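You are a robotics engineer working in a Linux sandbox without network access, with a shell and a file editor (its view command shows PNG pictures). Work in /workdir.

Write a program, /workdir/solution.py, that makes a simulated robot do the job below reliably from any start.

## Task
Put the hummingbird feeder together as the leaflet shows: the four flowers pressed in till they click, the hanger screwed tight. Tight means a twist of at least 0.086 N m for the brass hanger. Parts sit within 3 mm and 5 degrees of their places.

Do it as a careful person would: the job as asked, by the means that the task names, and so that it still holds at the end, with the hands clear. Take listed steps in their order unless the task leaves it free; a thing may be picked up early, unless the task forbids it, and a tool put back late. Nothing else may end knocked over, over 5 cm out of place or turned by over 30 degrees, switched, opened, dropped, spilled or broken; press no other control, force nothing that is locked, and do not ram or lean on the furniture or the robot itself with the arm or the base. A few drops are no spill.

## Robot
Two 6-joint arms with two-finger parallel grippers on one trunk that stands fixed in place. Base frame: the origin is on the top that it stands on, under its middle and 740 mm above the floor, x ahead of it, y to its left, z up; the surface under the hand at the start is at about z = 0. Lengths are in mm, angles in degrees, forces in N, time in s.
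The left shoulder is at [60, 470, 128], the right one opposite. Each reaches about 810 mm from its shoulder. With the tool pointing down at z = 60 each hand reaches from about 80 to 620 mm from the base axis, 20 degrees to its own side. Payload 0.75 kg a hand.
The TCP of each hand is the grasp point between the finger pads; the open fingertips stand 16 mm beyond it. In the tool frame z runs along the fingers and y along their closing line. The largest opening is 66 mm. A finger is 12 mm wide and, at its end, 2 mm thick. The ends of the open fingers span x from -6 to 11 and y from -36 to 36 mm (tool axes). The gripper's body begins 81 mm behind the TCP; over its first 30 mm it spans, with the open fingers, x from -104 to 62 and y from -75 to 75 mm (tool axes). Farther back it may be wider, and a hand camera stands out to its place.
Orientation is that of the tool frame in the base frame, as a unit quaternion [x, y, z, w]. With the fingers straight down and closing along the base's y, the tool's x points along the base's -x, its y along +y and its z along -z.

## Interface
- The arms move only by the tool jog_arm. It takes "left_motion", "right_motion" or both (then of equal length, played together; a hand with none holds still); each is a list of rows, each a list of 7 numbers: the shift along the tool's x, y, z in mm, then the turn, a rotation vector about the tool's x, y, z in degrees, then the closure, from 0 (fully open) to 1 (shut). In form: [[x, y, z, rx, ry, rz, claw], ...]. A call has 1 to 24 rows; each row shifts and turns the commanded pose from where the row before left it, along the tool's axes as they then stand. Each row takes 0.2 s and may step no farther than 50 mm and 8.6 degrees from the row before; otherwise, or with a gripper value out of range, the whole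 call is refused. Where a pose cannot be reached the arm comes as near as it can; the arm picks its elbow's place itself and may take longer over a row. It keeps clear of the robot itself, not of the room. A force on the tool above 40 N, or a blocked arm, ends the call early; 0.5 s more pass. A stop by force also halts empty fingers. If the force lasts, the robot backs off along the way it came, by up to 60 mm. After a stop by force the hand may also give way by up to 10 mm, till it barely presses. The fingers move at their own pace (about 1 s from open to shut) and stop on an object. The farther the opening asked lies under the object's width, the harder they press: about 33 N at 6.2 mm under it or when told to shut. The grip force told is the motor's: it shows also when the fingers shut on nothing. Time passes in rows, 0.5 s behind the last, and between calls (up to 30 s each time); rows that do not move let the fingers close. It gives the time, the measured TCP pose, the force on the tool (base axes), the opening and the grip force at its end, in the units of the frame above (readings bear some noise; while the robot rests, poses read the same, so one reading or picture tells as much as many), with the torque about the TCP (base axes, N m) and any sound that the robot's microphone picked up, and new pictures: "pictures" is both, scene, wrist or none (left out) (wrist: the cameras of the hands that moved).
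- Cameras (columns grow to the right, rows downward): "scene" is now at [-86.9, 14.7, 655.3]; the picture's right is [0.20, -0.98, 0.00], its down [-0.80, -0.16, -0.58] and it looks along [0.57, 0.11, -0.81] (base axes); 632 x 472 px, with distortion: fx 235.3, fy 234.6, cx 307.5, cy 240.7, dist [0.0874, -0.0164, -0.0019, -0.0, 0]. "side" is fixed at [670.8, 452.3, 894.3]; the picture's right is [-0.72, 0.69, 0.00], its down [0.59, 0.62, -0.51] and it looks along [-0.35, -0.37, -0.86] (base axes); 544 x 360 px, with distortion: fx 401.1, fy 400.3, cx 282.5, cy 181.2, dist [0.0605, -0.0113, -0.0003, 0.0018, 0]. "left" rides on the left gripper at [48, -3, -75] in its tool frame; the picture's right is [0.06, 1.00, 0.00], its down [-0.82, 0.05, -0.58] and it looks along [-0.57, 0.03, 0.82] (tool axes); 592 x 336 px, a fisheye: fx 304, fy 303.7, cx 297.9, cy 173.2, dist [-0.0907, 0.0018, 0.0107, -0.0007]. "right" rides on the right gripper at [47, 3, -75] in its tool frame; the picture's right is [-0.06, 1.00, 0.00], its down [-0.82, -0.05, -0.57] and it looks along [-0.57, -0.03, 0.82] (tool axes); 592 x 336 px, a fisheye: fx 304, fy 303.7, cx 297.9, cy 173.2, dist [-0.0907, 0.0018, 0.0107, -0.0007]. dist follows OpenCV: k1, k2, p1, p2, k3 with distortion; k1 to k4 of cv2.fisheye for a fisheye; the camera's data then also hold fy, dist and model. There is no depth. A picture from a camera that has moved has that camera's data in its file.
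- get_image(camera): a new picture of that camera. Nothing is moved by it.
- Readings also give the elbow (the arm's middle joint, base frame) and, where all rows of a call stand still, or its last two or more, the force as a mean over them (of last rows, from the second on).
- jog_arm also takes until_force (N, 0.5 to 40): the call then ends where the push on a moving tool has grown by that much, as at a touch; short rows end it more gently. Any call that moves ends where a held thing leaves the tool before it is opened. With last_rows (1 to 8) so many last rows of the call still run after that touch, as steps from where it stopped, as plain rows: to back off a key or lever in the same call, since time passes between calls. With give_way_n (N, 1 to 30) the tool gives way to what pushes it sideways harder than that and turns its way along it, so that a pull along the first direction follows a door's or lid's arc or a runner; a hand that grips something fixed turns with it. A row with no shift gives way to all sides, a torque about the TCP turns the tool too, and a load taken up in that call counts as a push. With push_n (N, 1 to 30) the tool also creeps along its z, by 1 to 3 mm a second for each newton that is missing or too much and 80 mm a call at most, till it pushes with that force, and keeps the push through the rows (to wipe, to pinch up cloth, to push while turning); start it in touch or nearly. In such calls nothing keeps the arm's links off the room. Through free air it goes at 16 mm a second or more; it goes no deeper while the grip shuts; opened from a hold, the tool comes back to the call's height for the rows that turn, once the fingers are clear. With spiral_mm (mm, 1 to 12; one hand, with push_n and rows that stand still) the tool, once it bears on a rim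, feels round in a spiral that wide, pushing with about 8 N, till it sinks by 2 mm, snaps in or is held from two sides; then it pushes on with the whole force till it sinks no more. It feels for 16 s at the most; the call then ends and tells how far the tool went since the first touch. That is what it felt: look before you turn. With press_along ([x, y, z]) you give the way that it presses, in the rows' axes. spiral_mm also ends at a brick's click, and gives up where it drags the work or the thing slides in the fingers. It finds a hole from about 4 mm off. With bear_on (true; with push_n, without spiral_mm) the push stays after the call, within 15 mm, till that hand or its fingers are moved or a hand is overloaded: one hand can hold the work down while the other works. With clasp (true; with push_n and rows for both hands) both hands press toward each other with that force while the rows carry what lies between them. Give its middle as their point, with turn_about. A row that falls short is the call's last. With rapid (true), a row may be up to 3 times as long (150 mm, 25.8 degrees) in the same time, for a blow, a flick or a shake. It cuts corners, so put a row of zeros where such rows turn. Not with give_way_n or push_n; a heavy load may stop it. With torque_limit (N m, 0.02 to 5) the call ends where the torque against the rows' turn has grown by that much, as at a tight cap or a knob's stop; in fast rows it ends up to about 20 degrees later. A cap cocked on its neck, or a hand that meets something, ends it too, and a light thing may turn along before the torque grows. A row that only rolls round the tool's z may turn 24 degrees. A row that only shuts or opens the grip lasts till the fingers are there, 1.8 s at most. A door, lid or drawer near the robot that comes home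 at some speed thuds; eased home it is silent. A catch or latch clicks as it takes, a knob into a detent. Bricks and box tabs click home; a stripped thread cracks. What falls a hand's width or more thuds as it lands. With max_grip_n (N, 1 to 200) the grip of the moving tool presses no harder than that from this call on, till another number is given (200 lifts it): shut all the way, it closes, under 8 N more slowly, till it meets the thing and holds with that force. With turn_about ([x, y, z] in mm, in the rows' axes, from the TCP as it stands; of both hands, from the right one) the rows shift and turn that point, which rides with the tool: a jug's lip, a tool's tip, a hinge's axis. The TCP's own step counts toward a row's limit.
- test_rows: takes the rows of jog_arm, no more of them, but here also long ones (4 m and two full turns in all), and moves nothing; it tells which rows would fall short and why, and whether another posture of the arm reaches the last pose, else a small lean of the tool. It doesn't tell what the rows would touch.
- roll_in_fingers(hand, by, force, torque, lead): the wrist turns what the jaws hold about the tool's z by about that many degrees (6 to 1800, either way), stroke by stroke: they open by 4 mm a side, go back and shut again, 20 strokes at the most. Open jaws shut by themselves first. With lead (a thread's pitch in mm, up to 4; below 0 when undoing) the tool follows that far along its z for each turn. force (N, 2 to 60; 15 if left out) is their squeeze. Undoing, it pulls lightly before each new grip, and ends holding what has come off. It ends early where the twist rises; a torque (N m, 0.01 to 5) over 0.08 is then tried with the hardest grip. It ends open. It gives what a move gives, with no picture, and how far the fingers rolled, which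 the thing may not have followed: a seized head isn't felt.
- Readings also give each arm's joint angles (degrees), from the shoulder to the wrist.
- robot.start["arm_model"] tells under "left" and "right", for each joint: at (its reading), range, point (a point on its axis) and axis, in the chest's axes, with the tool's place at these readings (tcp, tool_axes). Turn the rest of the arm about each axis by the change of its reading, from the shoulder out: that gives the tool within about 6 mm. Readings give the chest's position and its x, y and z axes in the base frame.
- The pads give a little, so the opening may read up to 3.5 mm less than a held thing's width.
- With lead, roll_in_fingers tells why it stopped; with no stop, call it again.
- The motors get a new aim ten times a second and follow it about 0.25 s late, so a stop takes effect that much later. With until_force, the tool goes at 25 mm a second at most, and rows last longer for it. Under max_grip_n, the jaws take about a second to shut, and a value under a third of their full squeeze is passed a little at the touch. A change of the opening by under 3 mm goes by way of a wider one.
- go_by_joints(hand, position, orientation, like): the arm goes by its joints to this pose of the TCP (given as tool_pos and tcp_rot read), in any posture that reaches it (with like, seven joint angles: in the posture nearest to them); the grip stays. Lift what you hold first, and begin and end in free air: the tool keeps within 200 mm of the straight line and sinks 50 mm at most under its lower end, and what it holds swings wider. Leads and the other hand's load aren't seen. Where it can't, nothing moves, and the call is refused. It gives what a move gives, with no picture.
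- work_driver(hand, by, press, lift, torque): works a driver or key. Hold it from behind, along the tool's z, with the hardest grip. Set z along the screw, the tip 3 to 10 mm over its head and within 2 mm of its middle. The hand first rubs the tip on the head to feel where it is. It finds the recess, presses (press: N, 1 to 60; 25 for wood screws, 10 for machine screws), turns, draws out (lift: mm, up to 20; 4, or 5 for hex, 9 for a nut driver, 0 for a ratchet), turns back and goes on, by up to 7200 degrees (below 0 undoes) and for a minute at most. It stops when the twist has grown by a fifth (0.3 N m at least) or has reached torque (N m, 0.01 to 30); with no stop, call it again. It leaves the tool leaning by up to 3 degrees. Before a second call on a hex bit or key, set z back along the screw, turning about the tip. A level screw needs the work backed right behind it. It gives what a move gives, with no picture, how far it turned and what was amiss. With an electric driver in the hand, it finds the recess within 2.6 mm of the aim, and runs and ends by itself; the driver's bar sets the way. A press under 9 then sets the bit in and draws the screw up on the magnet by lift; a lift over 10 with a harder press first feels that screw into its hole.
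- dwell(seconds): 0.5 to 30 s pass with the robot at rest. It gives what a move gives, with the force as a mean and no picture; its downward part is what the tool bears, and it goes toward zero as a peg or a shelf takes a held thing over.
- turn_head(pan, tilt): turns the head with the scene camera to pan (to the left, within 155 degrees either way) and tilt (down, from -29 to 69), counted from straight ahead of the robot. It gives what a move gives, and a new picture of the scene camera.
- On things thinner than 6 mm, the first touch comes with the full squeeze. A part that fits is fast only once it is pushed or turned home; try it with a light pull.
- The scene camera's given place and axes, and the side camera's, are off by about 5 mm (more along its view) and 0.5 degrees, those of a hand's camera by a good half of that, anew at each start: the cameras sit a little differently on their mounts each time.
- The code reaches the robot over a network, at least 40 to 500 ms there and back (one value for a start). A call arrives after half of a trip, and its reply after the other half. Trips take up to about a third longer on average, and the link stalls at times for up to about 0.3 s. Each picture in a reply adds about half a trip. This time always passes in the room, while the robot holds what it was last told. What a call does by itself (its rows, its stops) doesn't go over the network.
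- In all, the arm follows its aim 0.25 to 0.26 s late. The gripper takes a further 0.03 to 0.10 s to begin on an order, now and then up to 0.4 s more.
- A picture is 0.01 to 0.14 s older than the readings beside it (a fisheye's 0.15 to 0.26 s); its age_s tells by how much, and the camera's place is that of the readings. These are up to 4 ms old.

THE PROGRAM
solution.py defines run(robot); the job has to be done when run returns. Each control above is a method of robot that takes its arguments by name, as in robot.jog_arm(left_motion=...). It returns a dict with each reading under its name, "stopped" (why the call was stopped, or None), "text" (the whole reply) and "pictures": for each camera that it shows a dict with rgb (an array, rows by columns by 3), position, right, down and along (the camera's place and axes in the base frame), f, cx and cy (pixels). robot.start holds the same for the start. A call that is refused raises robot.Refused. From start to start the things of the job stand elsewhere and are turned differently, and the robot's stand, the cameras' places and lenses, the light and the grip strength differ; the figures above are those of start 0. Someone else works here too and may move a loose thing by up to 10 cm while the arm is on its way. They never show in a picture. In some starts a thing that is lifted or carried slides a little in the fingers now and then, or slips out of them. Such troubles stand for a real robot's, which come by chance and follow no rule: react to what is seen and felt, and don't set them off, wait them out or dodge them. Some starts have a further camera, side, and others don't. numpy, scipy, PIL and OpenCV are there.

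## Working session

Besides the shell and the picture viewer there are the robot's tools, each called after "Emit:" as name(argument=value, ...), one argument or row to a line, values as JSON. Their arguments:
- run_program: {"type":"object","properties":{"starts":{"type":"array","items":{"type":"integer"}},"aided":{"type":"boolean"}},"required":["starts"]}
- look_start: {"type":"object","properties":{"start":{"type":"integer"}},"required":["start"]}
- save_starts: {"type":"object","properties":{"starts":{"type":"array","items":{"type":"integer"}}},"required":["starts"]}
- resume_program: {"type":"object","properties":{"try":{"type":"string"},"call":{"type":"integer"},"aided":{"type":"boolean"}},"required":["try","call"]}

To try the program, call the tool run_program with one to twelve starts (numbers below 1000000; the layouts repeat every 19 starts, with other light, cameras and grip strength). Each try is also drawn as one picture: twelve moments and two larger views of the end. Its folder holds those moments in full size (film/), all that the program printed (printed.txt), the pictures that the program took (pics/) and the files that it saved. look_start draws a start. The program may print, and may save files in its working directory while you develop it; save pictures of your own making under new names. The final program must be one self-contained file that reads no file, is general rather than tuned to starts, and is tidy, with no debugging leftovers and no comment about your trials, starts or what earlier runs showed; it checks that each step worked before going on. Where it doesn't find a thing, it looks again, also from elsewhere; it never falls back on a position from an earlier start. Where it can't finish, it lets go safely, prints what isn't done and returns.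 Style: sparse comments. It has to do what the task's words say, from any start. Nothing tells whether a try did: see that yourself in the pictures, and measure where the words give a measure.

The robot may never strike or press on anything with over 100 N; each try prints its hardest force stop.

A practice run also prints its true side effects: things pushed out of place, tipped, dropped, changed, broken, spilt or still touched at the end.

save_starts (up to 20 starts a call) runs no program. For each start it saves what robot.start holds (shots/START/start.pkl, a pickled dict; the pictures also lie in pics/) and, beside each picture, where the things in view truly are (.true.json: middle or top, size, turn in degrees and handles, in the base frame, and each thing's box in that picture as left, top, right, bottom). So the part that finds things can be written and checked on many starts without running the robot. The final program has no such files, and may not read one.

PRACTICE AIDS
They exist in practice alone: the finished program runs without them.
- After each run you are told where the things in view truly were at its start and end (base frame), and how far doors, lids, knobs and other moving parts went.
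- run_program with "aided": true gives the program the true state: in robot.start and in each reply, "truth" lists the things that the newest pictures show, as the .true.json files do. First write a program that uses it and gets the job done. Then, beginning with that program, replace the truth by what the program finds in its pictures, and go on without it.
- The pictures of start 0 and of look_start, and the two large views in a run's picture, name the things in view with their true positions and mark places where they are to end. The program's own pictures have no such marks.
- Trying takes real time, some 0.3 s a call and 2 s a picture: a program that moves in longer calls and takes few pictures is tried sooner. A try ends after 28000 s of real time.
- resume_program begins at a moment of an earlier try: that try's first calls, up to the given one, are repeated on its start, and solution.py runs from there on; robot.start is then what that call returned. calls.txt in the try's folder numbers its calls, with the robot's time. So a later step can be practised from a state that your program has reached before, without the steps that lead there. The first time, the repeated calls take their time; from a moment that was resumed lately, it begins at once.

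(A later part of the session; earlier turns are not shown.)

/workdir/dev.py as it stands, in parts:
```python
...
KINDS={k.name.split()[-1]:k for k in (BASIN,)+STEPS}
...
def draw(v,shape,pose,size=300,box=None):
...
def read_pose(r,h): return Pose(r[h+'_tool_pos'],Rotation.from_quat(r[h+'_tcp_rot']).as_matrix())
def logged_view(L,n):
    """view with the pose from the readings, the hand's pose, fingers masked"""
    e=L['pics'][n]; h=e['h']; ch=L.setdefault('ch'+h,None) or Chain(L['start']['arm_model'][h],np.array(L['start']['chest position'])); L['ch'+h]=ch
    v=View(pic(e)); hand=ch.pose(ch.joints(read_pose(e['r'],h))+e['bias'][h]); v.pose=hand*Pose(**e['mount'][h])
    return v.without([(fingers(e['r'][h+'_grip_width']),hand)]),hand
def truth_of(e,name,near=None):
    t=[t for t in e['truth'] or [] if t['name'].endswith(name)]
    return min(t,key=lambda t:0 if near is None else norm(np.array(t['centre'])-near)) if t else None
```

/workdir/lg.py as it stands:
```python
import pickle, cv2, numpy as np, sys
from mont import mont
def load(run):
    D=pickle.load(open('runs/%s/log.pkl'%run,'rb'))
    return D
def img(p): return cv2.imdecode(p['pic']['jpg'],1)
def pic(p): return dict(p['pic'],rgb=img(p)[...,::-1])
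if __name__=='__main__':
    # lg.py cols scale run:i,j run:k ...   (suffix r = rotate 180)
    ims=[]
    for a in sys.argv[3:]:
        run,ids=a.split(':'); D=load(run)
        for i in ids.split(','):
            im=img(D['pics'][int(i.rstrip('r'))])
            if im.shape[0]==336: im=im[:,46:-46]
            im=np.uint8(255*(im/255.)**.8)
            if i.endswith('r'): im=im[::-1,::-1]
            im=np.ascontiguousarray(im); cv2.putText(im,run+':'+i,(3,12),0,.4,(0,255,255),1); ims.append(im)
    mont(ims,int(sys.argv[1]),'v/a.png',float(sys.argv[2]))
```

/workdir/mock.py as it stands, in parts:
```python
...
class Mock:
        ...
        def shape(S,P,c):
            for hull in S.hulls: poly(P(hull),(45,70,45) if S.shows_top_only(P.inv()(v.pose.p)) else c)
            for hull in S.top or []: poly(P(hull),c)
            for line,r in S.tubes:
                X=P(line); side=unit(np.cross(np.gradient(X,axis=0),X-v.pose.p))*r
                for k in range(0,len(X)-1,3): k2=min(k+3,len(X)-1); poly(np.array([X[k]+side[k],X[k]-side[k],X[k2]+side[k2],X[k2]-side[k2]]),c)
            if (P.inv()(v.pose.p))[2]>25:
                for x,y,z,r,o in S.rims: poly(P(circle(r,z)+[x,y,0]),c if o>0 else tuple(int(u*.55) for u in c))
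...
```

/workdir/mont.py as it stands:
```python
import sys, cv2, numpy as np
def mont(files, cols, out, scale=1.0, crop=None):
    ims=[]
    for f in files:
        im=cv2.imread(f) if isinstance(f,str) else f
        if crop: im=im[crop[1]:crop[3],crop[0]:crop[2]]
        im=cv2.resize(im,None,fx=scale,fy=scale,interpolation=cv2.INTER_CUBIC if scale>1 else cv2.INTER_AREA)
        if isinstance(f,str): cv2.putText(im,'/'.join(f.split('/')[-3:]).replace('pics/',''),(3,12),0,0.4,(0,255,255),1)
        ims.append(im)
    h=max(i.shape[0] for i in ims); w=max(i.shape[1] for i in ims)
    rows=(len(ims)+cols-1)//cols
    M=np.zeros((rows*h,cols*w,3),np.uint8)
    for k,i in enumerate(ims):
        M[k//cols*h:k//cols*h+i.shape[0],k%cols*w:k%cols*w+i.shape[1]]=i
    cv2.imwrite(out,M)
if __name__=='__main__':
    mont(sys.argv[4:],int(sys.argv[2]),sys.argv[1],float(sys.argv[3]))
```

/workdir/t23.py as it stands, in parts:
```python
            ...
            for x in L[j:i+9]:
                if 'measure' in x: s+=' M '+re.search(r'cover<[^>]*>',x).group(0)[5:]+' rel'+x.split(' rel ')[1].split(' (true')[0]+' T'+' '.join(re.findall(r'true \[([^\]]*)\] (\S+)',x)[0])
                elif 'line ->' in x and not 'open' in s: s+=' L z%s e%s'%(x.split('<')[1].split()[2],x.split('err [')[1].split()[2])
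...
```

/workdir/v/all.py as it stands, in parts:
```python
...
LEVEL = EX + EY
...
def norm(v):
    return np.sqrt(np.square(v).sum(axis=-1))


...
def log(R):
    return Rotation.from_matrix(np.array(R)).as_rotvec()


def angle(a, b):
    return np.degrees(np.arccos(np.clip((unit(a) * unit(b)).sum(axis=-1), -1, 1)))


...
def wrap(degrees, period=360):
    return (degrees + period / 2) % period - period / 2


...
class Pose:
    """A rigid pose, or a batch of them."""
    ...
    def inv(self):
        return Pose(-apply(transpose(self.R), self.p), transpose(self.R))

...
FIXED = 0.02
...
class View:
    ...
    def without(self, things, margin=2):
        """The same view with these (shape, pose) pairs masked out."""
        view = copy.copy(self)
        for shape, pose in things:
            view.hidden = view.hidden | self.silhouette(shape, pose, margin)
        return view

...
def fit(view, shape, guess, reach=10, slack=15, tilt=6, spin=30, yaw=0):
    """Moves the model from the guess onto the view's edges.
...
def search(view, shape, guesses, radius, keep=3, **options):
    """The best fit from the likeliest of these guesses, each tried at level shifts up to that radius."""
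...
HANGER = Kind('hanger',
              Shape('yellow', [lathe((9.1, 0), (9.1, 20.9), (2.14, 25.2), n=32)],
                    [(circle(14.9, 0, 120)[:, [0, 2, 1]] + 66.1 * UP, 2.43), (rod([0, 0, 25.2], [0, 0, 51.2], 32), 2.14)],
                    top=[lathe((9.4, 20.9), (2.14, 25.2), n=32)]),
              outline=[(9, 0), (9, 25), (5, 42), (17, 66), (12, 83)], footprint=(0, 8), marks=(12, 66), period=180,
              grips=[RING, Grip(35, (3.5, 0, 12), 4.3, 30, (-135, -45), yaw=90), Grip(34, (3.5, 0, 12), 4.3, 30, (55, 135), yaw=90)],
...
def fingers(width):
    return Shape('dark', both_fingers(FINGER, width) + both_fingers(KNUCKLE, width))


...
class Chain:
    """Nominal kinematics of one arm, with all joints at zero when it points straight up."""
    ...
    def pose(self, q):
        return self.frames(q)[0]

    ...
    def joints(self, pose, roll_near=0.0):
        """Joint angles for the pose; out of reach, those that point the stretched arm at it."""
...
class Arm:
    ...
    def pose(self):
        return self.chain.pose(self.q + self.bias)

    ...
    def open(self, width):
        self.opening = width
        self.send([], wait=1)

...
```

```bash
cd /workdir && grep -n "" runs/015_start137/notes.txt | sed -n '608,1100p' | grep "measure ->\|dip ->\|enter\|SETB\|screw\|nudge" | sed 's/cover<[^>]*>//; s/(true \[[^]]*\][^(]*([^)]*) err \(\[[^]]*\]\))/E\1/g' | cut -c1-170 | head -90
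```

```text
615:[345 486s p140]   enter left <0.0 -0.0 57.9 y-30 t0.0>
622:[347 486s p142]     measure -> hanger<219.9 6.5 90.3 y104 t0.1>  rel <-4.3 3.2 70.7 y75 t0.1> E[ 2.9  0.5 -1.2] E[ 3.2  1.9 -0. ]
629:[350 488s p144]     measure -> hanger<223.9 14.0 78.9 y104 t0.6>  rel <3.1 8.4 59.3 y75 t0.6> E[ 1.9  6.6 -1.6] E[ 3.4  1.2 -0. ]
636:[353 490s p146]     measure -> hanger<227.1 4.8 83.7 y104 t0.2>  rel <0.9 -1.7 64.1 y75 t0.2> E[ 1.9  5.8 -1.8] E[ 3.5  1.8 -0. ]
637:[356 494s p146]     nudge -> left [-1.4  0.5  0. ] [-0.1 -1.4 -0.4]
643:[358 494s p148]     measure -> hanger<225.4 4.0 83.6 y104 t0.2>  rel <-0.8 -1.6 64.0 y75 t0.2> E[ 1.5  6.1 -1.9] E[ 3.3  1.8 -0. ]
644:[359 495s p148]     nudge -> left [0.1 1.2 0. ] [-0.1 -0.  -0.1]
645:[360 497s p148]    dip -> left 12.54 [-0.8  1.8 -7.2] F [-2.5  9.2  2.4]
651:[362 497s p150]    measure -> hanger<226.0 3.4 76.2 y104 t1.6>  rel <-0.7 -2.3 56.6 y75 t1.6> E[ 3.4  2.3 -1.3] E[ 3.4  1.7 -0. ]
658:[365 499s p152]     measure -> hanger<227.0 -1.2 90.5 y104 t0.5>  rel <-1.8 -6.2 70.9 y75 t0.5> E[ 2.9  1.2 -1. ] E[ 3.6  1.2 -0. ]
665:[368 500s p154]     measure -> hanger<223.7 7.5 81.9 y104 t0.3>  rel <-0.4 3.3 62.3 y75 t0.3> E[ 1.8  5.7 -1.6] E[ 3.8  0.8 -0. ]
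666:[371 504s p154]     nudge -> left [ 2.1 -3.   0. ] [ 1.5 -1.1  0.7]
672:[373 504s p156]     measure -> hanger<228.3 3.5 82.4 y104 t1.4>  rel <1.8 -3.0 62.8 y75 t1.4> E[ 3.   5.4 -1.1] E[ 3.2  1.2 -0. ]
673:[376 508s p156]     nudge -> left [-2.9  1.3  0. ] [ 0.5  1.  -1. ]
679:[378 508s p158]     measure -> hanger<225.1 7.8 81.3 y104 t0.9>  rel <1.2 2.4 61.7 y75 t0.9> E[ 1.1  7.4 -1.2] E[ 3.3  1.1 -0. ]
680:[380 511s p158]     nudge -> left [ 0.3 -3.1  0. ] [0.2 0.  0.3]
686:[382 511s p160]     measure -> hanger<226.2 4.8 81.9 y104 t1.7>  rel <0.6 -1.0 62.3 y75 t1.7> E[ 2.2  7.9 -1.6] E[ 3.2  1.3 -0. ]
687:[385 515s p160]     nudge -> left [-0.9  0.1  0. ] [-0.1 -0.2  0.6]
688:[386 517s p160]    dip -> left 11.56 [-0.  -0.5 -4.5] F [-1.4  4.9  9.5]
694:[388 517s p162]    measure -> hanger<225.8 -0.5 78.1 y105 t1.4>  rel <-2.7 -5.5 58.5 y75 t1.4> E[ 3.1  3.4 -1.4] E[ 3.4  1.6 -0. ]
701:[391 518s p164]     measure -> hanger<225.3 0.1 84.0 y105 t2.0>  rel <-2.6 -4.2 64.4 y75 t2.0> E[ 2.5  4.5 -0.5] E[ 3.5  1.  -0. ]
702:[394 522s p164]     nudge -> left [0.8 3.8 0. ] [0.9 0.2 1.4]
708:[396 522s p166]     measure -> hanger<226.5 4.8 85.0 y104 t1.4>  rel <0.6 -0.8 65.4 y75 t1.4> E[ 1.5  5.9 -1.5] E[ 3.6  1.2 -0. ]
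709:[399 526s p166]     nudge -> left [-0.3 -0.8  0. ] [1.5 0.1 0.6]
710:[400 528s p166]    dip -> left 14.54 [-0.5  2.1 -7.5] F [-2.6  8.4  8.2]
716:[402 528s p168]    measure -> hanger<228.1 3.3 78.3 y105 t0.7>  rel <1.4 -3.1 58.7 y75 t0.7> E[ 2.5  2.6 -1.2] E[ 3.3  1.3 -0. ]
723:[405 530s p170]     measure -> hanger<226.9 8.5 85.5 y105 t1.1>  rel <3.0 2.4 65.9 y75 t1.1> E[ 2.1  7.2 -1. ] E[ 3.5  0.9 -0. ]
724:[408 534s p170]     nudge -> left [-1.1 -3.4  0. ] [-0.2  0.5  2.2]
730:[410 534s p172]     measure -> hanger<225.3 4.9 87.6 y105 t2.1>  rel <-0.2 -0.3 68.0 y75 t2.1> E[ 0.9  6.2 -1.9] E[ 3.3  1.2 -0. ]
737:[413 535s p174]     measure -> hanger<227.2 6.4 82.6 y105 t0.1>  rel <2.3 -0.2 63.0 y75 t0.1> E[ 2.2  7.3 -0.9] E[ 3.2  1.4 -0. ]
738:[416 539s p174]     nudge -> left [-1.8 -0.6  0. ] [ 0.1 -1.1  0.2]
744:[418 539s p176]     measure -> hanger<224.8 3.8 82.8 y105 t0.4>  rel <-1.3 -1.2 63.2 y75 t0.4> E[ 2.   5.8 -1.7] E[ 3.3  1.5 -0. ]
745:[421 543s p176]     nudge -> left [0.8 2.1 0. ] [-0.4  0.9  0.1]
751:[423 543s p178]     measure -> hanger<224.8 7.5 82.4 y104 t0.7>  rel <0.8 2.2 62.8 y75 t0.7> E[ 1.   6.  -2.1] E[ 3.2  1.2 -0. ]
752:[424 545s p178]     nudge -> left [ 0.7 -1.9  0. ] [0.2 0.  0.5]
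758:[426 545s p180]     measure -> hanger<226.7 5.7 83.5 y105 t0.2>  rel <1.4 -0.2 63.9 y75 t0.2> E[ 2.7  6.6 -1. ] E[ 3.4  1.2 -0. ]
759:[429 549s p180]     nudge -> left [-1.  -0.2  0. ] [-0.7 -0.8  0.1]
760:[430 550s p180]    dip -> left 12.59 [ 0.3 -1.2 -5.5] F [ 0.8 -1.1  6.9]
766:[432 550s p182]    measure -> hanger<225.9 -0.1 78.0 y105 t0.6>  rel <-2.1 -5.2 58.4 y75 t0.6> E[ 3.3  2.7 -1.5] E[ 3.2  1.4 -0. ]
773:[435 552s p184]     measure -> hanger<225.1 -0.3 83.0 y105 t0.5>  rel <-2.9 -4.5 63.4 y75 t0.5> E[ 2.4  4.9 -0.5] E[ 3.4  1.  -0. ]
774:[438 556s p184]     nudge -> left [-0.3  4.2  0. ] [-0.5  1.2  3.8]
780:[440 556s p186]     measure -> hanger<223.5 7.0 85.9 y105 t0.9>  rel <-0.7 2.4 66.3 y75 t0.9> E[ 0.9  6.5 -1.6] E[ 3.3  1.2 -0. ]
781:[443 560s p186]     nudge -> left [ 1.2 -3.1  0. ] [ 1.4 -0.6  1.1]
787:[445 560s p188]     measure -> hanger<226.3 3.0 87.2 y105 t0.3>  rel <-0.2 -2.4 67.6 y75 t0.3> E[ 1.2  6.1 -1.3] E[ 3.4  1.2 -0. ]
794:[448 562s p190]     measure -> hanger<226.1 4.4 83.1 y105 t0.1>  rel <0.2 -1.0 63.5 y75 t0.1> E[ 2.1  6.4 -1.4] E[ 3.5  1.1 -0. ]
795:[451 566s p190]     nudge -> left [-1.2 -0.4  0. ] [0.4 0.2 0.6]
796:[452 567s p190]    dip -> left 12.73 [ 1.2 -0.4 -5.7] F [-0.7  1.9 11.1]
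802:[454 567s p192]    measure -> hanger<227.8 -0.0 78.1 y104 t0.2>  rel <-0.4 -6.1 58.5 y75 t0.2> E[ 2.7  2.9 -1.4] E[ 3.1  2.4 -0. ]
809:[457 569s p194]     measure -> hanger<228.2 -1.1 83.7 y104 t0.4>  rel <-0.5 -7.0 64.1 y75 t0.4> E[ 2.9  1.  -0.8] E[ 3.2  2.2 -0. ]
810:[458 571s p194]     nudge -> left [-1.7  5.7  0. ] [ 0.  -0.1  0.4]
816:[460 571s p196]     measure -> hanger<224.8 10.8 83.1 y105 t1.0>  rel <2.3 5.6 63.5 y75 t1.0> E[ 1.8  7.1 -1.4] E[ 3.5  1.8 -0. ]
823:[463 572s p198]     measure -> hanger<226.4 3.0 82.9 y105 t0.2>  rel <-0.1 -2.4 63.3 y75 t0.2> E[ 1.4  5.9 -1.6] E[ 3.4  2.1 -0. ]
824:[466 576s p198]     nudge -> left [0.3 1.6 0. ] [-0.5  1.6  0.5]
830:[468 576s p200]     measure -> hanger<226.5 8.2 82.9 y105 t0.8>  rel <2.4 1.9 63.3 y75 t0.8> E[ 1.5  8.6 -1.6] E[ 3.3  2.3 -0. ]
831:[471 580s p200]     nudge -> left [ 0.2 -3.4  0. ] [ 0.1 -1.5 -0.6]
837:[473 580s p202]     measure -> hanger<227.2 3.3 82.2 y104 t0.4>  rel <0.6 -2.6 62.6 y75 t0.4> E[ 2.5  8.4 -1.3] E[ 3.4  2.2 -0. ]
838:[476 584s p202]     nudge -> left [-0.5  1.5  0. ] [ 0.5 -0.1 -0.2]
844:[478 584s p204]     measure -> hanger<227.2 4.5 82.2 y105 t0.5>  rel <1.3 -1.5 62.6 y75 t0.5> E[ 2.5  8.5 -1.3] E[ 3.3  2.2 -0. ]
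845:[479 586s p204]    dip -> left 11.24 [-1.1  1.2 -4.5] F [-2.9  7.5  3.9]
851:[481 586s p206]    measure -> hanger<228.0 -7.7 79.4 y105 t1.1>  rel <-4.5 -13.7 59.8 y75 t1.1> E[ 3.6 -5.3 -0.1] E[ 3.2  3.4 -0. ]
858:[484 588s p208]     measure -> hanger<229.1 -9.3 84.9 y104 t0.7>  rel <-3.9 -14.5 65.3 y75 t0.7> E[ 4.5 -4.5  0.4] E[ 3.4  2.3 -0. ]
865:[487 590s p210]     measure -> hanger<223.4 11.3 79.3 y105 t0.2>  rel <1.2 6.0 59.7 y75 t0.2> E[ 3.5  0.4 -0.2] E[ 3.3  2.5 -0. ]
866:[490 594s p210]     nudge -> left [ 1.1 -5.   0. ] [ 0.4 -1.1  0.1]
872:[492 594s p212]     measure -> hanger<223.6 10.2 78.4 y105 t1.6>  rel <0.9 5.4 58.8 y75 t1.6> E[ 1.4  5.4 -2.1] E[ 3.5  2.1 -0. ]
879:[495 596s p214]     measure -> hanger<224.3 7.4 81.6 y104 t0.3>  rel <0.1 2.4 62.0 y75 t0.3> E[ 2.2  6.6 -1.9] E[ 3.4  2.3 -0. ]
880:[498 600s p214]     nudge -> left [ 0.4 -1.6  0. ] [-0.5 -0.5  0.2]
886:[500 600s p216]     measure -> hanger<224.9 2.3 82.8 y105 t0.2>  rel <-2.0 -2.5 63.2 y75 t0.2> E[ 2.8  3.4 -0.7] E[ 3.4  2.5 -0. ]
887:[501 601s p216]     nudge -> left [-0.2  3.6  0. ] [-0.2  0.1 -0.1]
893:[503 601s p218]     measure -> hanger<224.0 7.9 82.2 y105 t0.8>  rel <0.1 3.2 62.6 y75 t0.8> E[ 2.   5.3 -1.3] E[ 3.5  2.1 -0. ]
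894:[504 603s p218]     nudge -> left [ 0.7 -2.3  0. ] [0.1 0.1 0.3]
895:[505 605s p218]    dip -> left 11.52 [-0.5  1.  -7.7] F [-1.7  9.4  0.8]
901:[507 605s p220]    measure -> hanger<225.6 2.4 73.9 y105 t1.2>  rel <-0.4 -0.4 54.3 y75 t1.2> E[ 2.8  1.6 -1.6] E[ 3.8  2.  -1. ]
902:[507 605s p220]   screw left hanger<225.6 2.4 73.9 y105 t1.2>
1033:[615 777s p222]     measure -> hanger<204.3 -3.5 69.8 y32 t0.0>  rel <0.0 0.6 50.2 y5 t0.0> E[ 4.3  2.5 -1.7] E[ 3.6  1.9 -0. ]
```

```bash
cd /workdir && sed -n '615,651p' runs/015_start137/notes.txt | grep -v "measure\|line" | cut -c1-170; python3 show.py runs/015_start137 145 146 147 148 149 150
```

```text
[345 486s p140]   enter left <0.0 -0.0 57.9 y-30 t0.0>
[347 486s p142]      check_hold -> p141 hanger fit<219.5 7.6 93.6 y104 t0.1> 0.71/29 in hand <3.1 -0.1 61.6 y-0 t179.8> w 4.80
[347 486s p142]      locate -> p141 cover fit<225.6 5.5 20.7 y29 t1.0> 0.99/318
[347 486s p142]      locate -> p141 hanger fit<219.7 7.8 93.6 y103 t0.1> 0.75/30
[347 486s p142]      locate -> p142 cover fit<224.7 5.6 19.5 y33 t0.3> 0.96/247
[347 486s p142]      locate -> p142 hanger fit<218.5 11.3 89.9 y103 t0.1> 0.95/79
[350 488s p144]      check_hold -> p143 hanger fit<225.3 8.8 79.4 y104 t0.6> 0.48/20 in hand <1.9 -0.0 64.9 y0 t179.8> w 4.80
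[350 488s p144]      locate -> p143 cover fit<225.5 6.0 20.5 y30 t1.1> 0.97/314
[350 488s p144]      locate -> p143 hanger fit<223.7 14.8 79.4 y100 t0.6> 0.67/30
[350 488s p144]      locate -> p144 cover fit<224.6 5.4 19.5 y29 t0.3> 0.97/250
[350 488s p144]      locate -> p144 hanger fit<224.4 11.6 79.4 y103 t0.6> 0.94/68
[353 490s p146]      check_hold -> p145 hanger fit<226.5 5.7 84.0 y104 t0.2> 0.35/14 in hand <7.6 -0.0 65.4 y0 t179.8> w 4.80
[353 490s p146]      locate -> p145 cover fit<225.7 5.9 20.8 y29 t0.8> 0.99/320
[353 490s p146]      locate -> p145 hanger fit<226.3 5.7 84.0 y125 t0.2> 0.51/23
[353 490s p146]      locate -> p146 cover fit<225.1 5.4 19.4 y27 t0.3> 0.98/252
[353 490s p146]      locate -> p146 hanger fit<227.4 4.8 83.8 y102 t0.2> 0.90/69
[356 494s p146]     nudge -> left [-1.4  0.5  0. ] [-0.1 -1.4 -0.4]
[358 494s p148]      check_hold -> p147 hanger fit<225.0 4.7 83.3 y104 t0.2> 0.46/19 in hand <6.8 -0.1 65.7 y-0 t179.8> w 4.80
[358 494s p148]      locate -> p147 cover fit<225.5 5.8 20.6 y29 t0.9> 0.98/317
[358 494s p148]      locate -> p147 hanger fit<224.9 4.6 83.3 y125 t0.2> 0.52/23
[358 494s p148]      locate -> p148 cover fit<224.8 5.4 19.7 y33 t0.3> 0.97/250
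[358 494s p148]      locate -> p148 hanger fit<225.9 2.9 84.1 y103 t0.2> 0.85/64
[359 495s p148]     nudge -> left [0.1 1.2 0. ] [-0.1 -0.  -0.1]
[360 497s p148]    dip -> left 12.54 [-0.8  1.8 -7.2] F [-2.5  9.2  2.4]
[362 497s p150]     check_hold -> p149 hanger fit<226.8 2.8 76.4 y104 t1.6> 0.43/20 in hand <7.0 -0.2 65.3 y-0 t179.8> w 4.80
[362 497s p150]     locate -> p149 cover fit<225.8 5.6 20.6 y30 t1.0> 0.99/320
[362 497s p150]     locate -> p149 hanger fit<226.7 3.0 76.4 y101 t1.6> 0.62/25
[362 497s p150]     locate -> p150 cover fit<225.1 5.3 19.5 y34 t0.2> 0.98/253
[362 497s p150]     locate -> p150 hanger fit<226.1 1.3 76.3 y102 t1.6> 0.80/61
```

View /workdir/v/s.png

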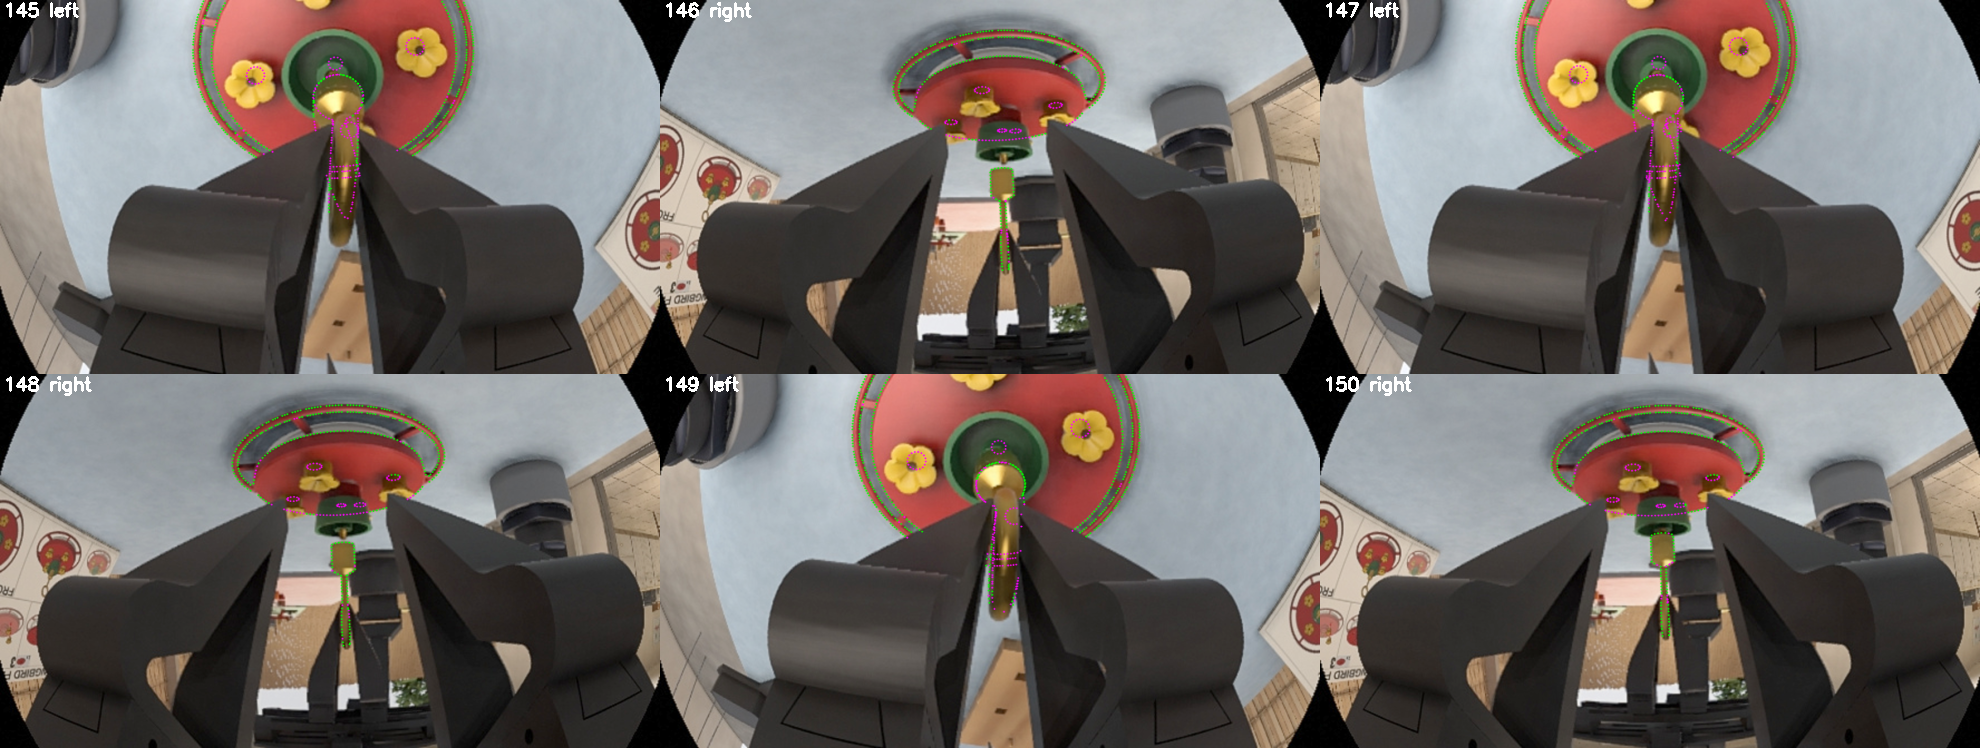

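```bash
cd /workdir && cat > t32.py <<'EOF'
# dev: per run and kind: dips needed, and relative measuring errors
import re,sys,glob,numpy as np
np.set_printoptions(precision=1,suppress=True,linewidth=200)
for d in sorted(glob.glob('runs/%s_start*'%sys.argv[1])):
    out=[];cur=None
    for l in open(d+'/notes.txt'):
        if ' enter ' in l: cur=dict(e=[],dips=0,kind='');out.append(cur)
        if cur is None: continue
        if 'dip ->' in l: cur['dips']+=1
        if 'measure ->' in l:
            e=[np.array(x.split(),float) for x in re.findall(r'err \[([^]]*)\]',l)]
            cur['kind']=re.search(r'measure -> (\w+)',l)[1]
            if len(e)==2: cur['e'].append(np.hypot(*(e[0]-e[1])[:2]))
        if ' let_go' in l or ' screw ' in l: cur=None
    print(d[-3:],' '.join('%s:%d/%d(%.1f,%.1f)'%(c['kind'][:2],c['dips'],len(c['e']),np.median(c['e'] or [0]),max(c['e'] or [0])) if c['kind']!='flower' else 'f:%d/%d'%(c['dips'],len(c['e'])) for c in out))
EOF
python3 t32.py 015; cat t27.py
```

```text
100 co:1/3(1.5,1.6) f:1/3 f:1/3 f:1/3 f:1/4 cu:1/3(0.4,0.6) ha:1/3(0.3,0.4)
102 co:1/3(0.9,0.9) f:1/3 f:1/3 f:1/4 f:1/3 cu:1/4(0.4,0.8) ha:1/4(0.4,1.0)
104 co:1/3(1.4,1.5) f:1/3 f:1/3 f:1/4 f:1/4 cu:1/3(0.8,1.3) ha:2/5(0.9,1.4)
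105 co:1/3(1.5,2.0) f:1/4 f:1/4 f:1/4 f:1/4 cu:2/8(0.6,0.9) ha:1/3(1.1,1.2)
107 co:1/5(0.8,2.2) f:1/4 f:1/4 f:1/4 f:1/5 cu:1/4(0.4,1.0) ha:1/3(0.5,1.0)
108 co:1/4(0.6,0.9) f:1/3 f:1/4 f:1/6 f:1/3 cu:1/3(0.5,0.8) ha:1/7(1.0,1.3)
110 co:1/4(1.6,1.6) f:1/3 f:1/3 f:1/3 f:1/3 cu:1/3(1.0,1.4) ha:1/3(1.1,1.1)
111 co:1/4(0.5,0.7) f:1/3 f:1/4 f:1/3 f:1/4 cu:1/3(1.1,1.3) ha:1/3(1.6,2.0)
113 co:2/8(0.5,1.7) f:1/3 f:1/3 f:1/6 f:1/4 cu:1/7(1.2,1.3) ha:1/3(0.9,1.2)
114 co:1/4(0.8,1.0) f:1/3 f:1/4 f:1/3 f:1/4 cu:1/4(0.5,0.7) ha:2/10(0.9,5.9)
135 co:1/3(0.4,0.6) f:1/6 f:1/3 f:1/3 f:1/4 cu:1/3(0.1,0.5) ha:1/5(0.7,1.0)
137 co:1/4(0.5,1.1) f:1/3 f:1/4 f:1/4 f:1/4 cu:1/3(1.0,1.1) ha:7/40(4.6,8.7)
# replay measure() on logged picture pairs, compare with the truth
from dev import *
name=sys.argv[1]; kind=KINDS[name]; ims=[]
for d in sys.argv[2:]:
    L=pickle.load(open(d+'/log.pkl','rb')); P=L['pics']; prev=None; errs=[]
    for n in range(len(P)-1):
        a,b=P[n],P[n+1]
        if b['n']!=a['n']+1 or 'scene' in (a['h'],b['h']) or not any(f[0]=='feeder' for f in a['fits']+b['fits']) or not any(f[0]==name for f in a['fits']): continue
        t=truth_of(a,name,np.array(truth_of(a,'cover')['centre'])) or truth_of(b,name); c=truth_of(a,'cover')
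        if not t or t['tilt']>6 or a['r'][a['h']+'_grip_width']>kind.grips[0].width+3: continue
        f=[f for f in a['fits']+b['fits'] if f[0]=='feeder'][0]
        base=Thing(COVER,upright(np.array(f[1]['p'])*LEVEL+COVER.seat*UP,c['yaw'])); base.shape=COVER_ON_BASIN
        room=Room([]); room.feeder=[Thing(BASIN,upright(base.pose.p*LEVEL,0)),base]
        for q in (a['truth']+b['truth']):
            if q['name'].endswith('flower') and q['centre'][2]<45 and q is not t:
                s=min(base.pose(PORTS),key=lambda p:norm(p-q['centre']))
                if norm(s-base.pose.p-(np.array(q['centre'])-c['centre']))<25 and all(norm((s-u.pose.p)*LEVEL)>5 for u in room.feeder): room.feeder.append(Thing(FLOWER,upright(s*LEVEL+23*UP,q['yaw'])))
        views=[logged_view(L,k) for k in (n,n+1)]; hand=views[0][1]
        rel=np.array(t['centre'],float)-c['centre']; rel[2]=t['centre'][2]-kind.shape.middle[2]
        if prev is None or n-prev>6: in_hand=squeezed(kind.grips[0],Pose([0,0,62] if kind is HANGER else [3,0,kind.grips[0].height+8],(hand.inv()*upright([0,0,0],heading(hand.R[:,1])-90 if kind is HANGER else t['yaw'])).R))
        prev=n; thing=Thing(kind,hand*in_hand); room.loose=[thing]
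        F=fit(room.isolate(views[0][0],thing),kind.shape,thing.pose,tilt=10,spin=FIXED if kind is HANGER else 10)
        if F.good(.5): thing.pose=F.pose
        sights=[]; tilt=FIXED if kind is HANGER else 10; txt=''
        for k,(whole,_) in enumerate(views):
            view,shift=room.isolate(whole,base),np.zeros(3); found=locate(view,base,25,slack=6,tilt=1.5,spin=10)
            if found.good(.5,80): sights.append((k,view,base,found)); shift=found.pose.p-base.pose.p
            txt+=' | base %.2f'%found.share
            for flower in room.feeder[2:]:
                view=room.isolate(whole,flower); found=search(view,flower.shape,[flower.pose.shifted(shift)*upright([0,0,0],s) for s in range(0,72,12)],2,slack=4,tilt=1.5,spin=5)
                if found.good(.75,30): flower.pose=upright(flower.pose.p,found.pose.yaw); sights.append((k,view,flower,found)); txt+='+'
            view=room.isolate(whole,thing); found=locate(view,thing,8,shift*k,slack=6,tilt=tilt,spin=10); txt+=' %.2f/%d %s'%(found.share,found.count,found.pose.p-shift-base.pose.p*LEVEL-rel)
            if found.good(.5,20): sights.append((k,view,thing,found))
            if len(errs)%4==0: z=draw(view,kind.shape,found.pose,240); cv2.putText(z,'%d %.2f'%(n+k,found.share),(3,14),0,.5,(255,255,255),1); ims.append(z)
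        pose,B=reconcile(thing,base,sights,5*tilt); in_hand=hand.inv()*pose
        e=pose(kind.shape.middle)-kind.shape.middle-B.p*LEVEL-rel; errs.append(e)
        if len(errs)%3==1: print(d[-3:],n,'err',e,'hand',in_hand.p,'t%.0f'%t['tilt'],txt)
    if errs: print(d,len(errs),'mean',np.mean(errs,0),'sd',np.std(errs,0))
ims=ims[:32]; ims+=[ims[0]*0]*(-len(ims)%8)
cv2.imwrite('v/s.png',np.vstack([np.hstack(ims[i:i+8]) for i in range(0,len(ims),8)]))
```

```bash
cd /workdir && for d in runs/015_start*; do echo -n "${d: -3}: "; grep "check_hold -> .* hanger" $d/notes.txt | grep "w 4.[5-9]\|w 5" | head -12 | sed 's/.*> \([0-9.]*\/[0-9]*\) in hand <\([^ ]*\) [^ ]* \([^ ]*\).*/\1 \2 \3/' | tr '\n' '|'; echo; done; cat > t33.py <<'EOF'
from dev import *
ims=[]
for d in sorted(glob.glob('runs/015_start*')):
    L=pickle.load(open(d+'/log.pkl','rb')); P=L['pics']; out=[]
    for n,e in enumerate(P):
        if e['h']=='scene' or not 4.4<e['r'][e['h']+'_grip_width']<5.05: continue
        f=[f for f in e['fits'] if f[0]=='hanger']
        if not f or Pose(**f[0][1]).tilt>10: continue
        v,hand=logged_view(L,n); g=Pose(**f[0][1])
        if not out: ih=hand.inv()*g
        v2=v.without([(fingers(0),hand)])
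        a=fit(v,HANGER.shape,hand*ih,tilt=10,spin=FIXED); b=fit(v2,HANGER.shape,hand*ih,tilt=10,spin=FIXED)
        out.append('%.2f/%d %.1f~%.2f/%d %.1f'%(a.share,a.count,(hand.inv()*a.pose).p[0],b.share,b.count,(hand.inv()*b.pose).p[0]))
        if len(out)==3: ims.append(draw(v2,HANGER.shape,b.pose,300))
    print(d[-3:],' | '.join(out[:6]))
ims+=[ims[0]*0]*(-len(ims)%6)
cv2.imwrite('v/s.png',np.vstack([np.hstack(ims[i:i+6]) for i in range(0,len(ims),6)]))
EOF
python3 t33.py
```

```text
100: 0.61/27 -0.7 60.5|0.67/28 -1.0 60.5|0.47/20 -0.4 60.7|0.74/32 -1.2 61.0|
102: 0.97/39 1.8 61.8|0.75/27 1.6 61.8|0.80/33 2.2 61.5|0.75/30 2.1 61.9|0.71/30 1.7 61.4|
104: 0.56/25 -0.8 59.9|0.67/28 -0.6 59.9|0.63/27 -0.0 58.6|0.73/33 -0.3 59.2|0.65/28 -0.1 59.0|0.75/33 -0.3 59.0|
105: 0.73/35 1.0 62.0|0.65/28 1.3 62.0|0.57/25 0.3 64.6|0.73/36 -0.2 64.4|
107: 0.50/23 -1.2 61.1|0.61/22 -1.1 61.1|0.63/26 -0.3 61.5|0.76/31 -1.4 61.7|
108: 0.81/34 0.3 61.0|0.71/29 0.4 61.0|0.59/24 0.8 60.6|0.68/28 0.9 60.0|0.56/23 0.5 61.2|0.59/23 1.0 60.0|0.51/20 1.0 60.6|0.56/23 0.7 60.5|
110: 0.60/26 -0.5 61.1|0.86/36 -0.4 61.1|0.76/34 -0.2 61.2|0.75/33 -1.2 61.2|
111: 0.86/36 1.2 62.7|0.57/23 0.8 62.7|0.51/22 1.8 62.7|0.64/28 2.0 62.3|
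113: 0.96/48 -2.1 61.3|0.90/43 -2.3 61.3|0.77/37 -1.8 61.7|0.81/35 -3.0 61.9|
114: 0.89/42 -3.5 60.9|0.81/35 -3.6 60.9|0.57/25 -3.3 62.0|0.67/30 -3.4 61.7|0.64/28 -3.2 61.8|0.47/20 -3.9 61.9|0.46/21 -3.5 61.7|0.51/23 -3.9 61.4|0.54/21 1.7 62.4|0.50/22 -3.4 62.6|0.62/28 -4.1 61.4|
135: 0.87/39 -0.2 60.3|0.80/32 0.0 60.3|0.68/28 -0.4 62.0|0.76/31 -0.5 62.3|0.65/26 -0.5 62.6|0.74/32 -0.3 61.7|
137: 0.46/31 -1.0 60.9|0.85/35 1.3 61.6|0.71/29 3.1 61.6|0.48/20 1.9 64.9|0.35/14 7.6 65.4|0.46/19 6.8 65.7|0.43/20 7.0 65.3|0.68/23 1.9 65.4|0.39/17 2.2 65.0|0.32/12 7.1 65.2|0.50/21 7.9 65.3|0.42/21 9.0 65.4|
100 0.51/23 -0.6~0.80/20 -0.6 | 0.62/26 -1.3~0.73/19 -0.6 | 0.59/26 -0.3~0.81/21 -0.5 | 0.70/30 -1.0~0.80/20 -1.0
102 0.82/33 1.7~0.89/25 1.7 | 0.71/29 1.8~0.68/19 1.5 | 0.65/26 2.1~0.83/24 2.0 | 0.70/30 2.1~0.86/25 2.0 | 0.60/24 1.6~0.96/27 1.6
104 0.57/25 -0.7~0.88/22 -0.7 | 0.64/28 -0.4~0.75/18 -1.3 | 0.57/25 -0.5~0.64/16 -0.5 | 0.68/30 -0.5~0.88/22 -0.5 | 0.75/33 -0.4~0.76/19 -0.4 | 0.66/29 -0.6~0.80/20 -0.4
105 0.59/29 0.8~1.00/27 1.0 | 0.65/30 1.2~0.56/15 1.0 | 0.70/32 1.5~0.70/19 1.3 | 0.84/42 0.7~0.77/20 0.8
107 0.57/27 -0.9~0.82/23 -0.9 | 0.68/28 -0.9~0.69/18 -1.1 | 0.57/23 -0.2~0.64/18 -0.3 | 0.76/32 -1.2~0.69/18 -1.3
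108 0.79/33 0.4~0.92/22 0.4 | 0.55/23 0.3~0.84/21 0.8 | 0.63/26 0.8~0.84/21 0.8 | 0.71/29 0.6~0.76/19 0.7 | 0.56/23 0.6~0.84/21 0.8 | 0.60/24 0.6~0.76/19 0.8
110 0.63/27 -0.5~0.93/25 -0.5 | 0.80/37 -0.3~0.78/21 -0.3 | 0.67/31 -0.1~0.56/15 -0.1 | 0.80/35 -1.2~0.69/18 -1.1
111 0.83/35 1.2~1.00/26 1.2 | 0.54/22 1.0~0.46/12 1.0 | 0.56/23 2.0~0.65/17 1.5 | 0.63/27 1.9~0.86/24 2.0
113 0.94/47 -2.2~1.00/21 -2.2 | 0.81/38 -2.3~0.68/15 -2.2 | 0.78/38 -2.5~0.77/17 -1.9 | 0.77/34 -2.7~0.81/17 -2.7
114 0.76/34 -3.4~0.95/20 -3.4 | 0.76/35 -3.8~0.86/19 -3.7 | 0.69/31 -2.9~0.82/18 -3.1 | 0.68/30 -3.1~0.86/19 -3.2 | 0.67/30 -2.8~0.82/18 -2.9 | 0.57/25 -2.9~0.68/15 -2.8
135 0.82/37 -0.2~0.88/23 -0.1 | 0.73/32 0.2~0.62/16 0.2 | 0.78/35 0.3~0.73/19 0.3 | 0.89/39 0.2~0.88/23 0.2 | 0.87/39 0.4~0.85/22 0.3 | 0.82/36 0.2~0.85/22 0.2
137 0.43/29 -0.8~0.92/23 -0.8 | 0.88/36 1.3~1.00/28 1.3 | 0.55/23 3.2~0.81/25 3.3 | 0.57/24 3.2~0.77/24 3.3 | 0.63/27 3.1~0.67/20 3.3 | 0.48/22 3.3~0.70/21 3.2
```

View /workdir/v/s.png

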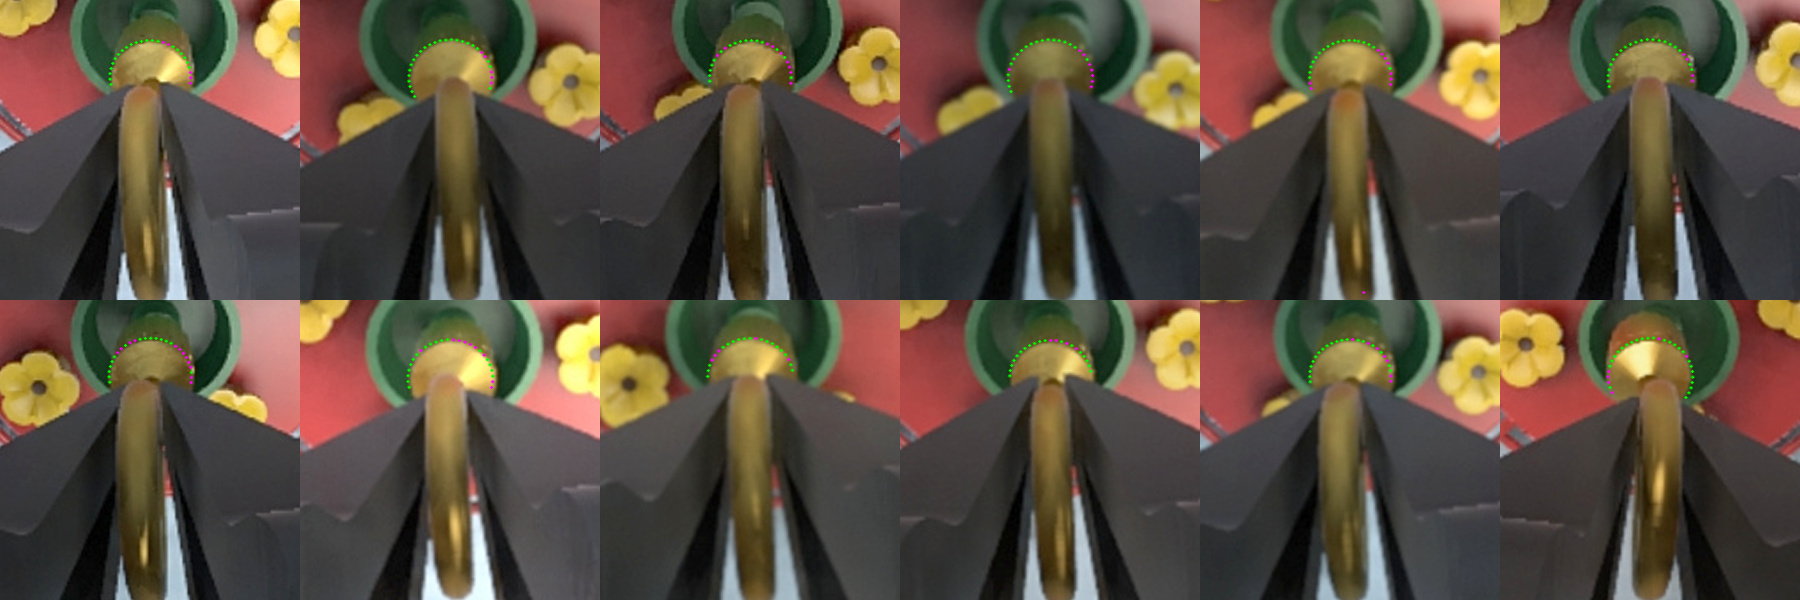

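```bash
cd /workdir && cat > t34.py <<'EOF'
# dev: true in-hand changes (slides) and things that moved while not held (shoves)
from dev import *
for d in sorted(glob.glob('runs/%s_start*'%sys.argv[1])):
    L=pickle.load(open(d+'/log.pkl','rb')); P=L['pics']; out=[]; last={}; prev=None
    for n,e in enumerate(P):
        if e['h']=='scene': 
            T=[(t['name'].split()[-1],np.array(t['centre'])) for t in e['truth']]
            if prev:
                gone=[(a,p) for a,p in prev if not any(a==b and norm(p-q)<8 for b,q in T)]
                new=[(a,p) for a,p in T if not any(a==b and norm(p-q)<8 for b,q in prev)]
                for a,p in new:
                    src=[q for b,q in gone if b==a and norm(p-q)<105 and abs(p[2]-q[2])<3 and a!='basin']
                    if src and p[2]<60: out.append('p%d %s %s->%s'%(n,a,src[0],p))
            prev=T; continue
        w=e['r'][e['h']+'_grip_width']
        if e['r'][e['h']+'_gripper_force']<10: last.pop(e['h'],None); continue
        hand=read_pose(e['r'],e['h'])
        T=[t for t in e['truth'] if t['name'].split()[-1] in KINDS]
        if not T: continue
        f=[f for f in e['fits']][:1]
        if not f or f[0][0]=='feeder': continue
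        t=truth_of(e,f[0][0],hand.p)
        if not t: continue
        ch=Chain(L['start']['arm_model'][e['h']],np.array(L['start']['chest position'])); hand=ch.pose(ch.joints(hand)+e['bias'][e['h']])
        ih=Pose(**f[0][2]).inv()*Pose(**f[0][1])
        if e['h'] in last and f[0][3]>.7:
            dp=norm(ih(KINDS[f[0][0]].shape.middle)-last[e['h']](KINDS[f[0][0]].shape.middle)); da=angle(ih.axis,last[e['h']].axis)
            if dp>3 or da>5: out.append('p%d slide %s %.1fmm %.0fdeg (true tilt %d)'%(n,f[0][0],dp,da,t['tilt']))
        if f[0][3]>.7: last[e['h']]=ih
    print(d[-3:],'; '.join(out))
EOF
python3 t34.py 015; grep "measure -> hanger" runs/015_start137/notes.txt | sed 's/.*rel/rel/' | cut -c1-100 | sed -n '1p;3p;10p;30p'
```

```text
100 p27 slide cover 4.2mm 0deg (true tilt 1); p58 flower [ 503. -161.   12.]->[ 458. -227.   11.]
102 
104 
105 p72 flower [332.  63.  11.]->[391. 142.  11.]; p78 slide flower 4.1mm 6deg (true tilt 3)
107 
108 
110 p28 slide cover 3.3mm 0deg (true tilt 1); p57 cover [218.  28.  34.]->[227.  -1.  34.]; p57 flower [230. -18.  35.]->[240. -48.  35.]
111 
113 p90 slide flower 3.2mm 4deg (true tilt 2); p106 slide cup 3.0mm 3deg (true tilt 7)
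114 
135 p61 cover [219.  30.  34.]->[218.  10.  34.]; p61 flower [185.  -5.  35.]->[185. -25.  35.]
137 
rel <-4.3 3.2 70.7 y75 t0.1> (true [217.   6. 132.] -76.00 1 (90.00 174.00) err [ 2.9  0.5 -1.2]) (t
rel <0.9 -1.7 64.1 y75 t0.2> (true [225.  -1. 126.] -76.00 1 (84.00 168.00) err [ 1.9  5.8 -1.8]) (t
rel <0.6 -1.0 62.3 y75 t1.7> (true [224.  -2. 124.] -76.00 1 (82.00 166.00) err [ 2.2  7.9 -1.6]) (t
rel <2.4 1.9 63.3 y75 t0.8> (true [225.  -1. 125.] -76.00 2 (83.00 167.00) err [ 1.5  8.6 -1.6]) (tr
```

```bash
cd /workdir && cat > t35.py <<'EOF'
# dev: cover yaw against the basin over time (mod 30)
from dev import *
for d in sorted(glob.glob('runs/%s_start*'%sys.argv[1])):
    L=pickle.load(open(d+'/log.pkl','rb')); P=L['pics']; out=[]; last=None
    for n,e in enumerate(P):
        b,c=truth_of(e,'basin'),truth_of(e,'cover')
        if b and c and norm((np.array(b['centre'])-c['centre'])*LEVEL)<6:
            v=round(wrap(c['yaw']-b['yaw'],30))
            if last is None or abs(v-last)>1: out.append('p%d z%d b%d:%d'%(n,c['centre'][2],b['yaw'],v)); last=v
    print(d[-3:],len(P),' '.join(out))
EOF
python3 t35.py 015; grep -A45 "mount left\|mount right" runs/015_start108/notes.txt | grep -m1 -A45 "mount" | grep "locate\|measure" | cut -c1-220
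```

```text
100 126 p27 z94 b120:-2 p29 z86 b120:0
102 119 p27 z100 b-105:0 p72 z34 b-105:-2 p85 z34 b-106:0
104 131 p29 z99 b-179:-1 p89 z34 b-180:1
105 154 p28 z104 b45:0 p34 z34 b44:-4
107 130 p28 z98 b-104:-1
108 145 p34 z100 b0:-1 p70 z34 b0:-3
110 130 p28 z94 b135:-8 p30 z85 b135:1 p57 z34 b136:-1
111 135 p29 z98 b-180:0 p63 z34 b-180:2 p106 z34 b179:0
113 136 p22 z110 b87:0
114 135 p20 z97 b91:-4 p22 z88 b91:0 p74 z34 b59:-2
135 140 p28 z99 b-45:0
137 223 p28 z98 b-60:-1 p94 z34 b-62:1
[89 132s p35]      locate -> p34 basin fit<221.4 9.5 0.0 y1 t0.0> 0.00/0
[89 132s p35]      locate -> p34 cover fit<219.6 9.4 85.2 y-120 t0.2> 0.97/233
[89 132s p35]      locate -> p35 basin fit<222.5 9.6 -0.9 y0 t0.3> 0.97/202
[89 132s p35]      locate -> p35 cover fit<220.6 9.7 84.7 y-120 t0.2> 0.89/149
[89 132s p35]     measure -> cover<220.1 9.5 85.5 y-120 t0.2> basin<221.7 9.6 0.0 y0 t0.0> rel <-1.6 -0.1 85.5 y-120 t0.2> (true [216.   8. 100.] -121.00 0 (85.00 114.00) err [ 4.1  1.5 -0.1]) (true [218.   8.  39.] 0.00
[92 134s p37]      locate -> p36 basin fit<221.7 9.6 0.0 y0 t0.0> 0.00/0
[92 134s p37]      locate -> p36 cover fit<222.4 9.7 71.1 y-120 t0.2> 1.00/240
[92 134s p37]      locate -> p37 basin fit<222.5 9.5 -0.8 y0 t0.4> 0.98/197
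[92 134s p37]      locate -> p37 cover fit<223.6 10.3 70.7 y-120 t0.4> 0.89/153
[92 134s p37]     measure -> cover<223.0 9.9 71.4 y-120 t0.3> basin<221.6 9.4 0.0 y0 t0.0> rel <1.3 0.5 71.4 y-120 t0.3> (true [219.   9.  86.] -121.00 0 (71.00 101.00) err [ 4.   0.8 -0.3]) (true [218.   8.  39.] 0.00 0
[97 138s p39]      locate -> p38 basin fit<221.6 9.4 0.0 y0 t0.0> 0.00/0
[97 138s p39]      locate -> p38 cover fit<220.6 9.8 70.3 y-119 t0.6> 1.00/238
[97 138s p39]      locate -> p39 basin fit<222.7 9.3 -1.1 y0 t0.5> 0.98/196
[97 138s p39]      locate -> p39 cover fit<221.8 9.8 69.8 y-120 t0.5> 0.91/157
[97 138s p39]     measure -> cover<221.2 9.7 70.6 y-120 t0.7> basin<221.7 9.5 0.0 y0 t0.0> rel <-0.5 0.2 70.6 y-120 t0.7> (true [218.   9.  85.] -120.00 1 (69.00 100.00) err [ 3.3  0.7 -0. ]) (true [218.   8.  39.] 0.00 
[103 144s p41]     locate -> p40 basin fit<221.7 9.5 0.0 y0 t0.0> 0.00/0
[103 144s p41]     locate -> p40 cover fit<221.1 10.8 63.4 y-120 t0.8> 1.00/240
[103 144s p41]     locate -> p41 basin fit<222.7 10.2 -0.9 y0 t0.4> 0.97/192
[103 144s p41]     locate -> p41 cover fit<222.3 11.2 62.7 y-120 t0.9> 0.91/154
[103 144s p41]    measure -> cover<221.6 10.9 63.5 y-120 t1.0> basin<221.8 10.2 0.0 y0 t0.0> rel <-0.1 0.7 63.5 y-120 t1.0> (true [218.  10.  78.] -121.00 1 (62.00 94.00) err [ 3.8  0.7 -0.1]) (true [218.   9.  39.] 0.00
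[110 154s p43]     locate -> p42 basin fit<221.5 9.9 0.0 y1 t0.5> 1.00/227
[110 154s p43]     locate -> p42 cover fit<221.9 10.3 19.7 y-120 t0.6> 0.93/205
[110 154s p43]     locate -> p43 basin fit<222.9 10.4 -0.8 y0 t0.5> 0.98/189
[110 154s p43]     locate -> p43 cover fit<223.2 10.3 18.8 y-120 t0.5> 0.90/154
[110 154s p43]    measure -> cover<222.5 10.4 19.5 y-120 t0.4> basin<222.1 10.1 0.0 y0 t0.0> rel <0.4 0.4 19.5 y-120 t0.4> (true [218.   9.  34.] -121.00 0 (20.00 48.00) err [ 4.5  1.3 -0.1]) (true [218.   9.  39.] 0.00 
```

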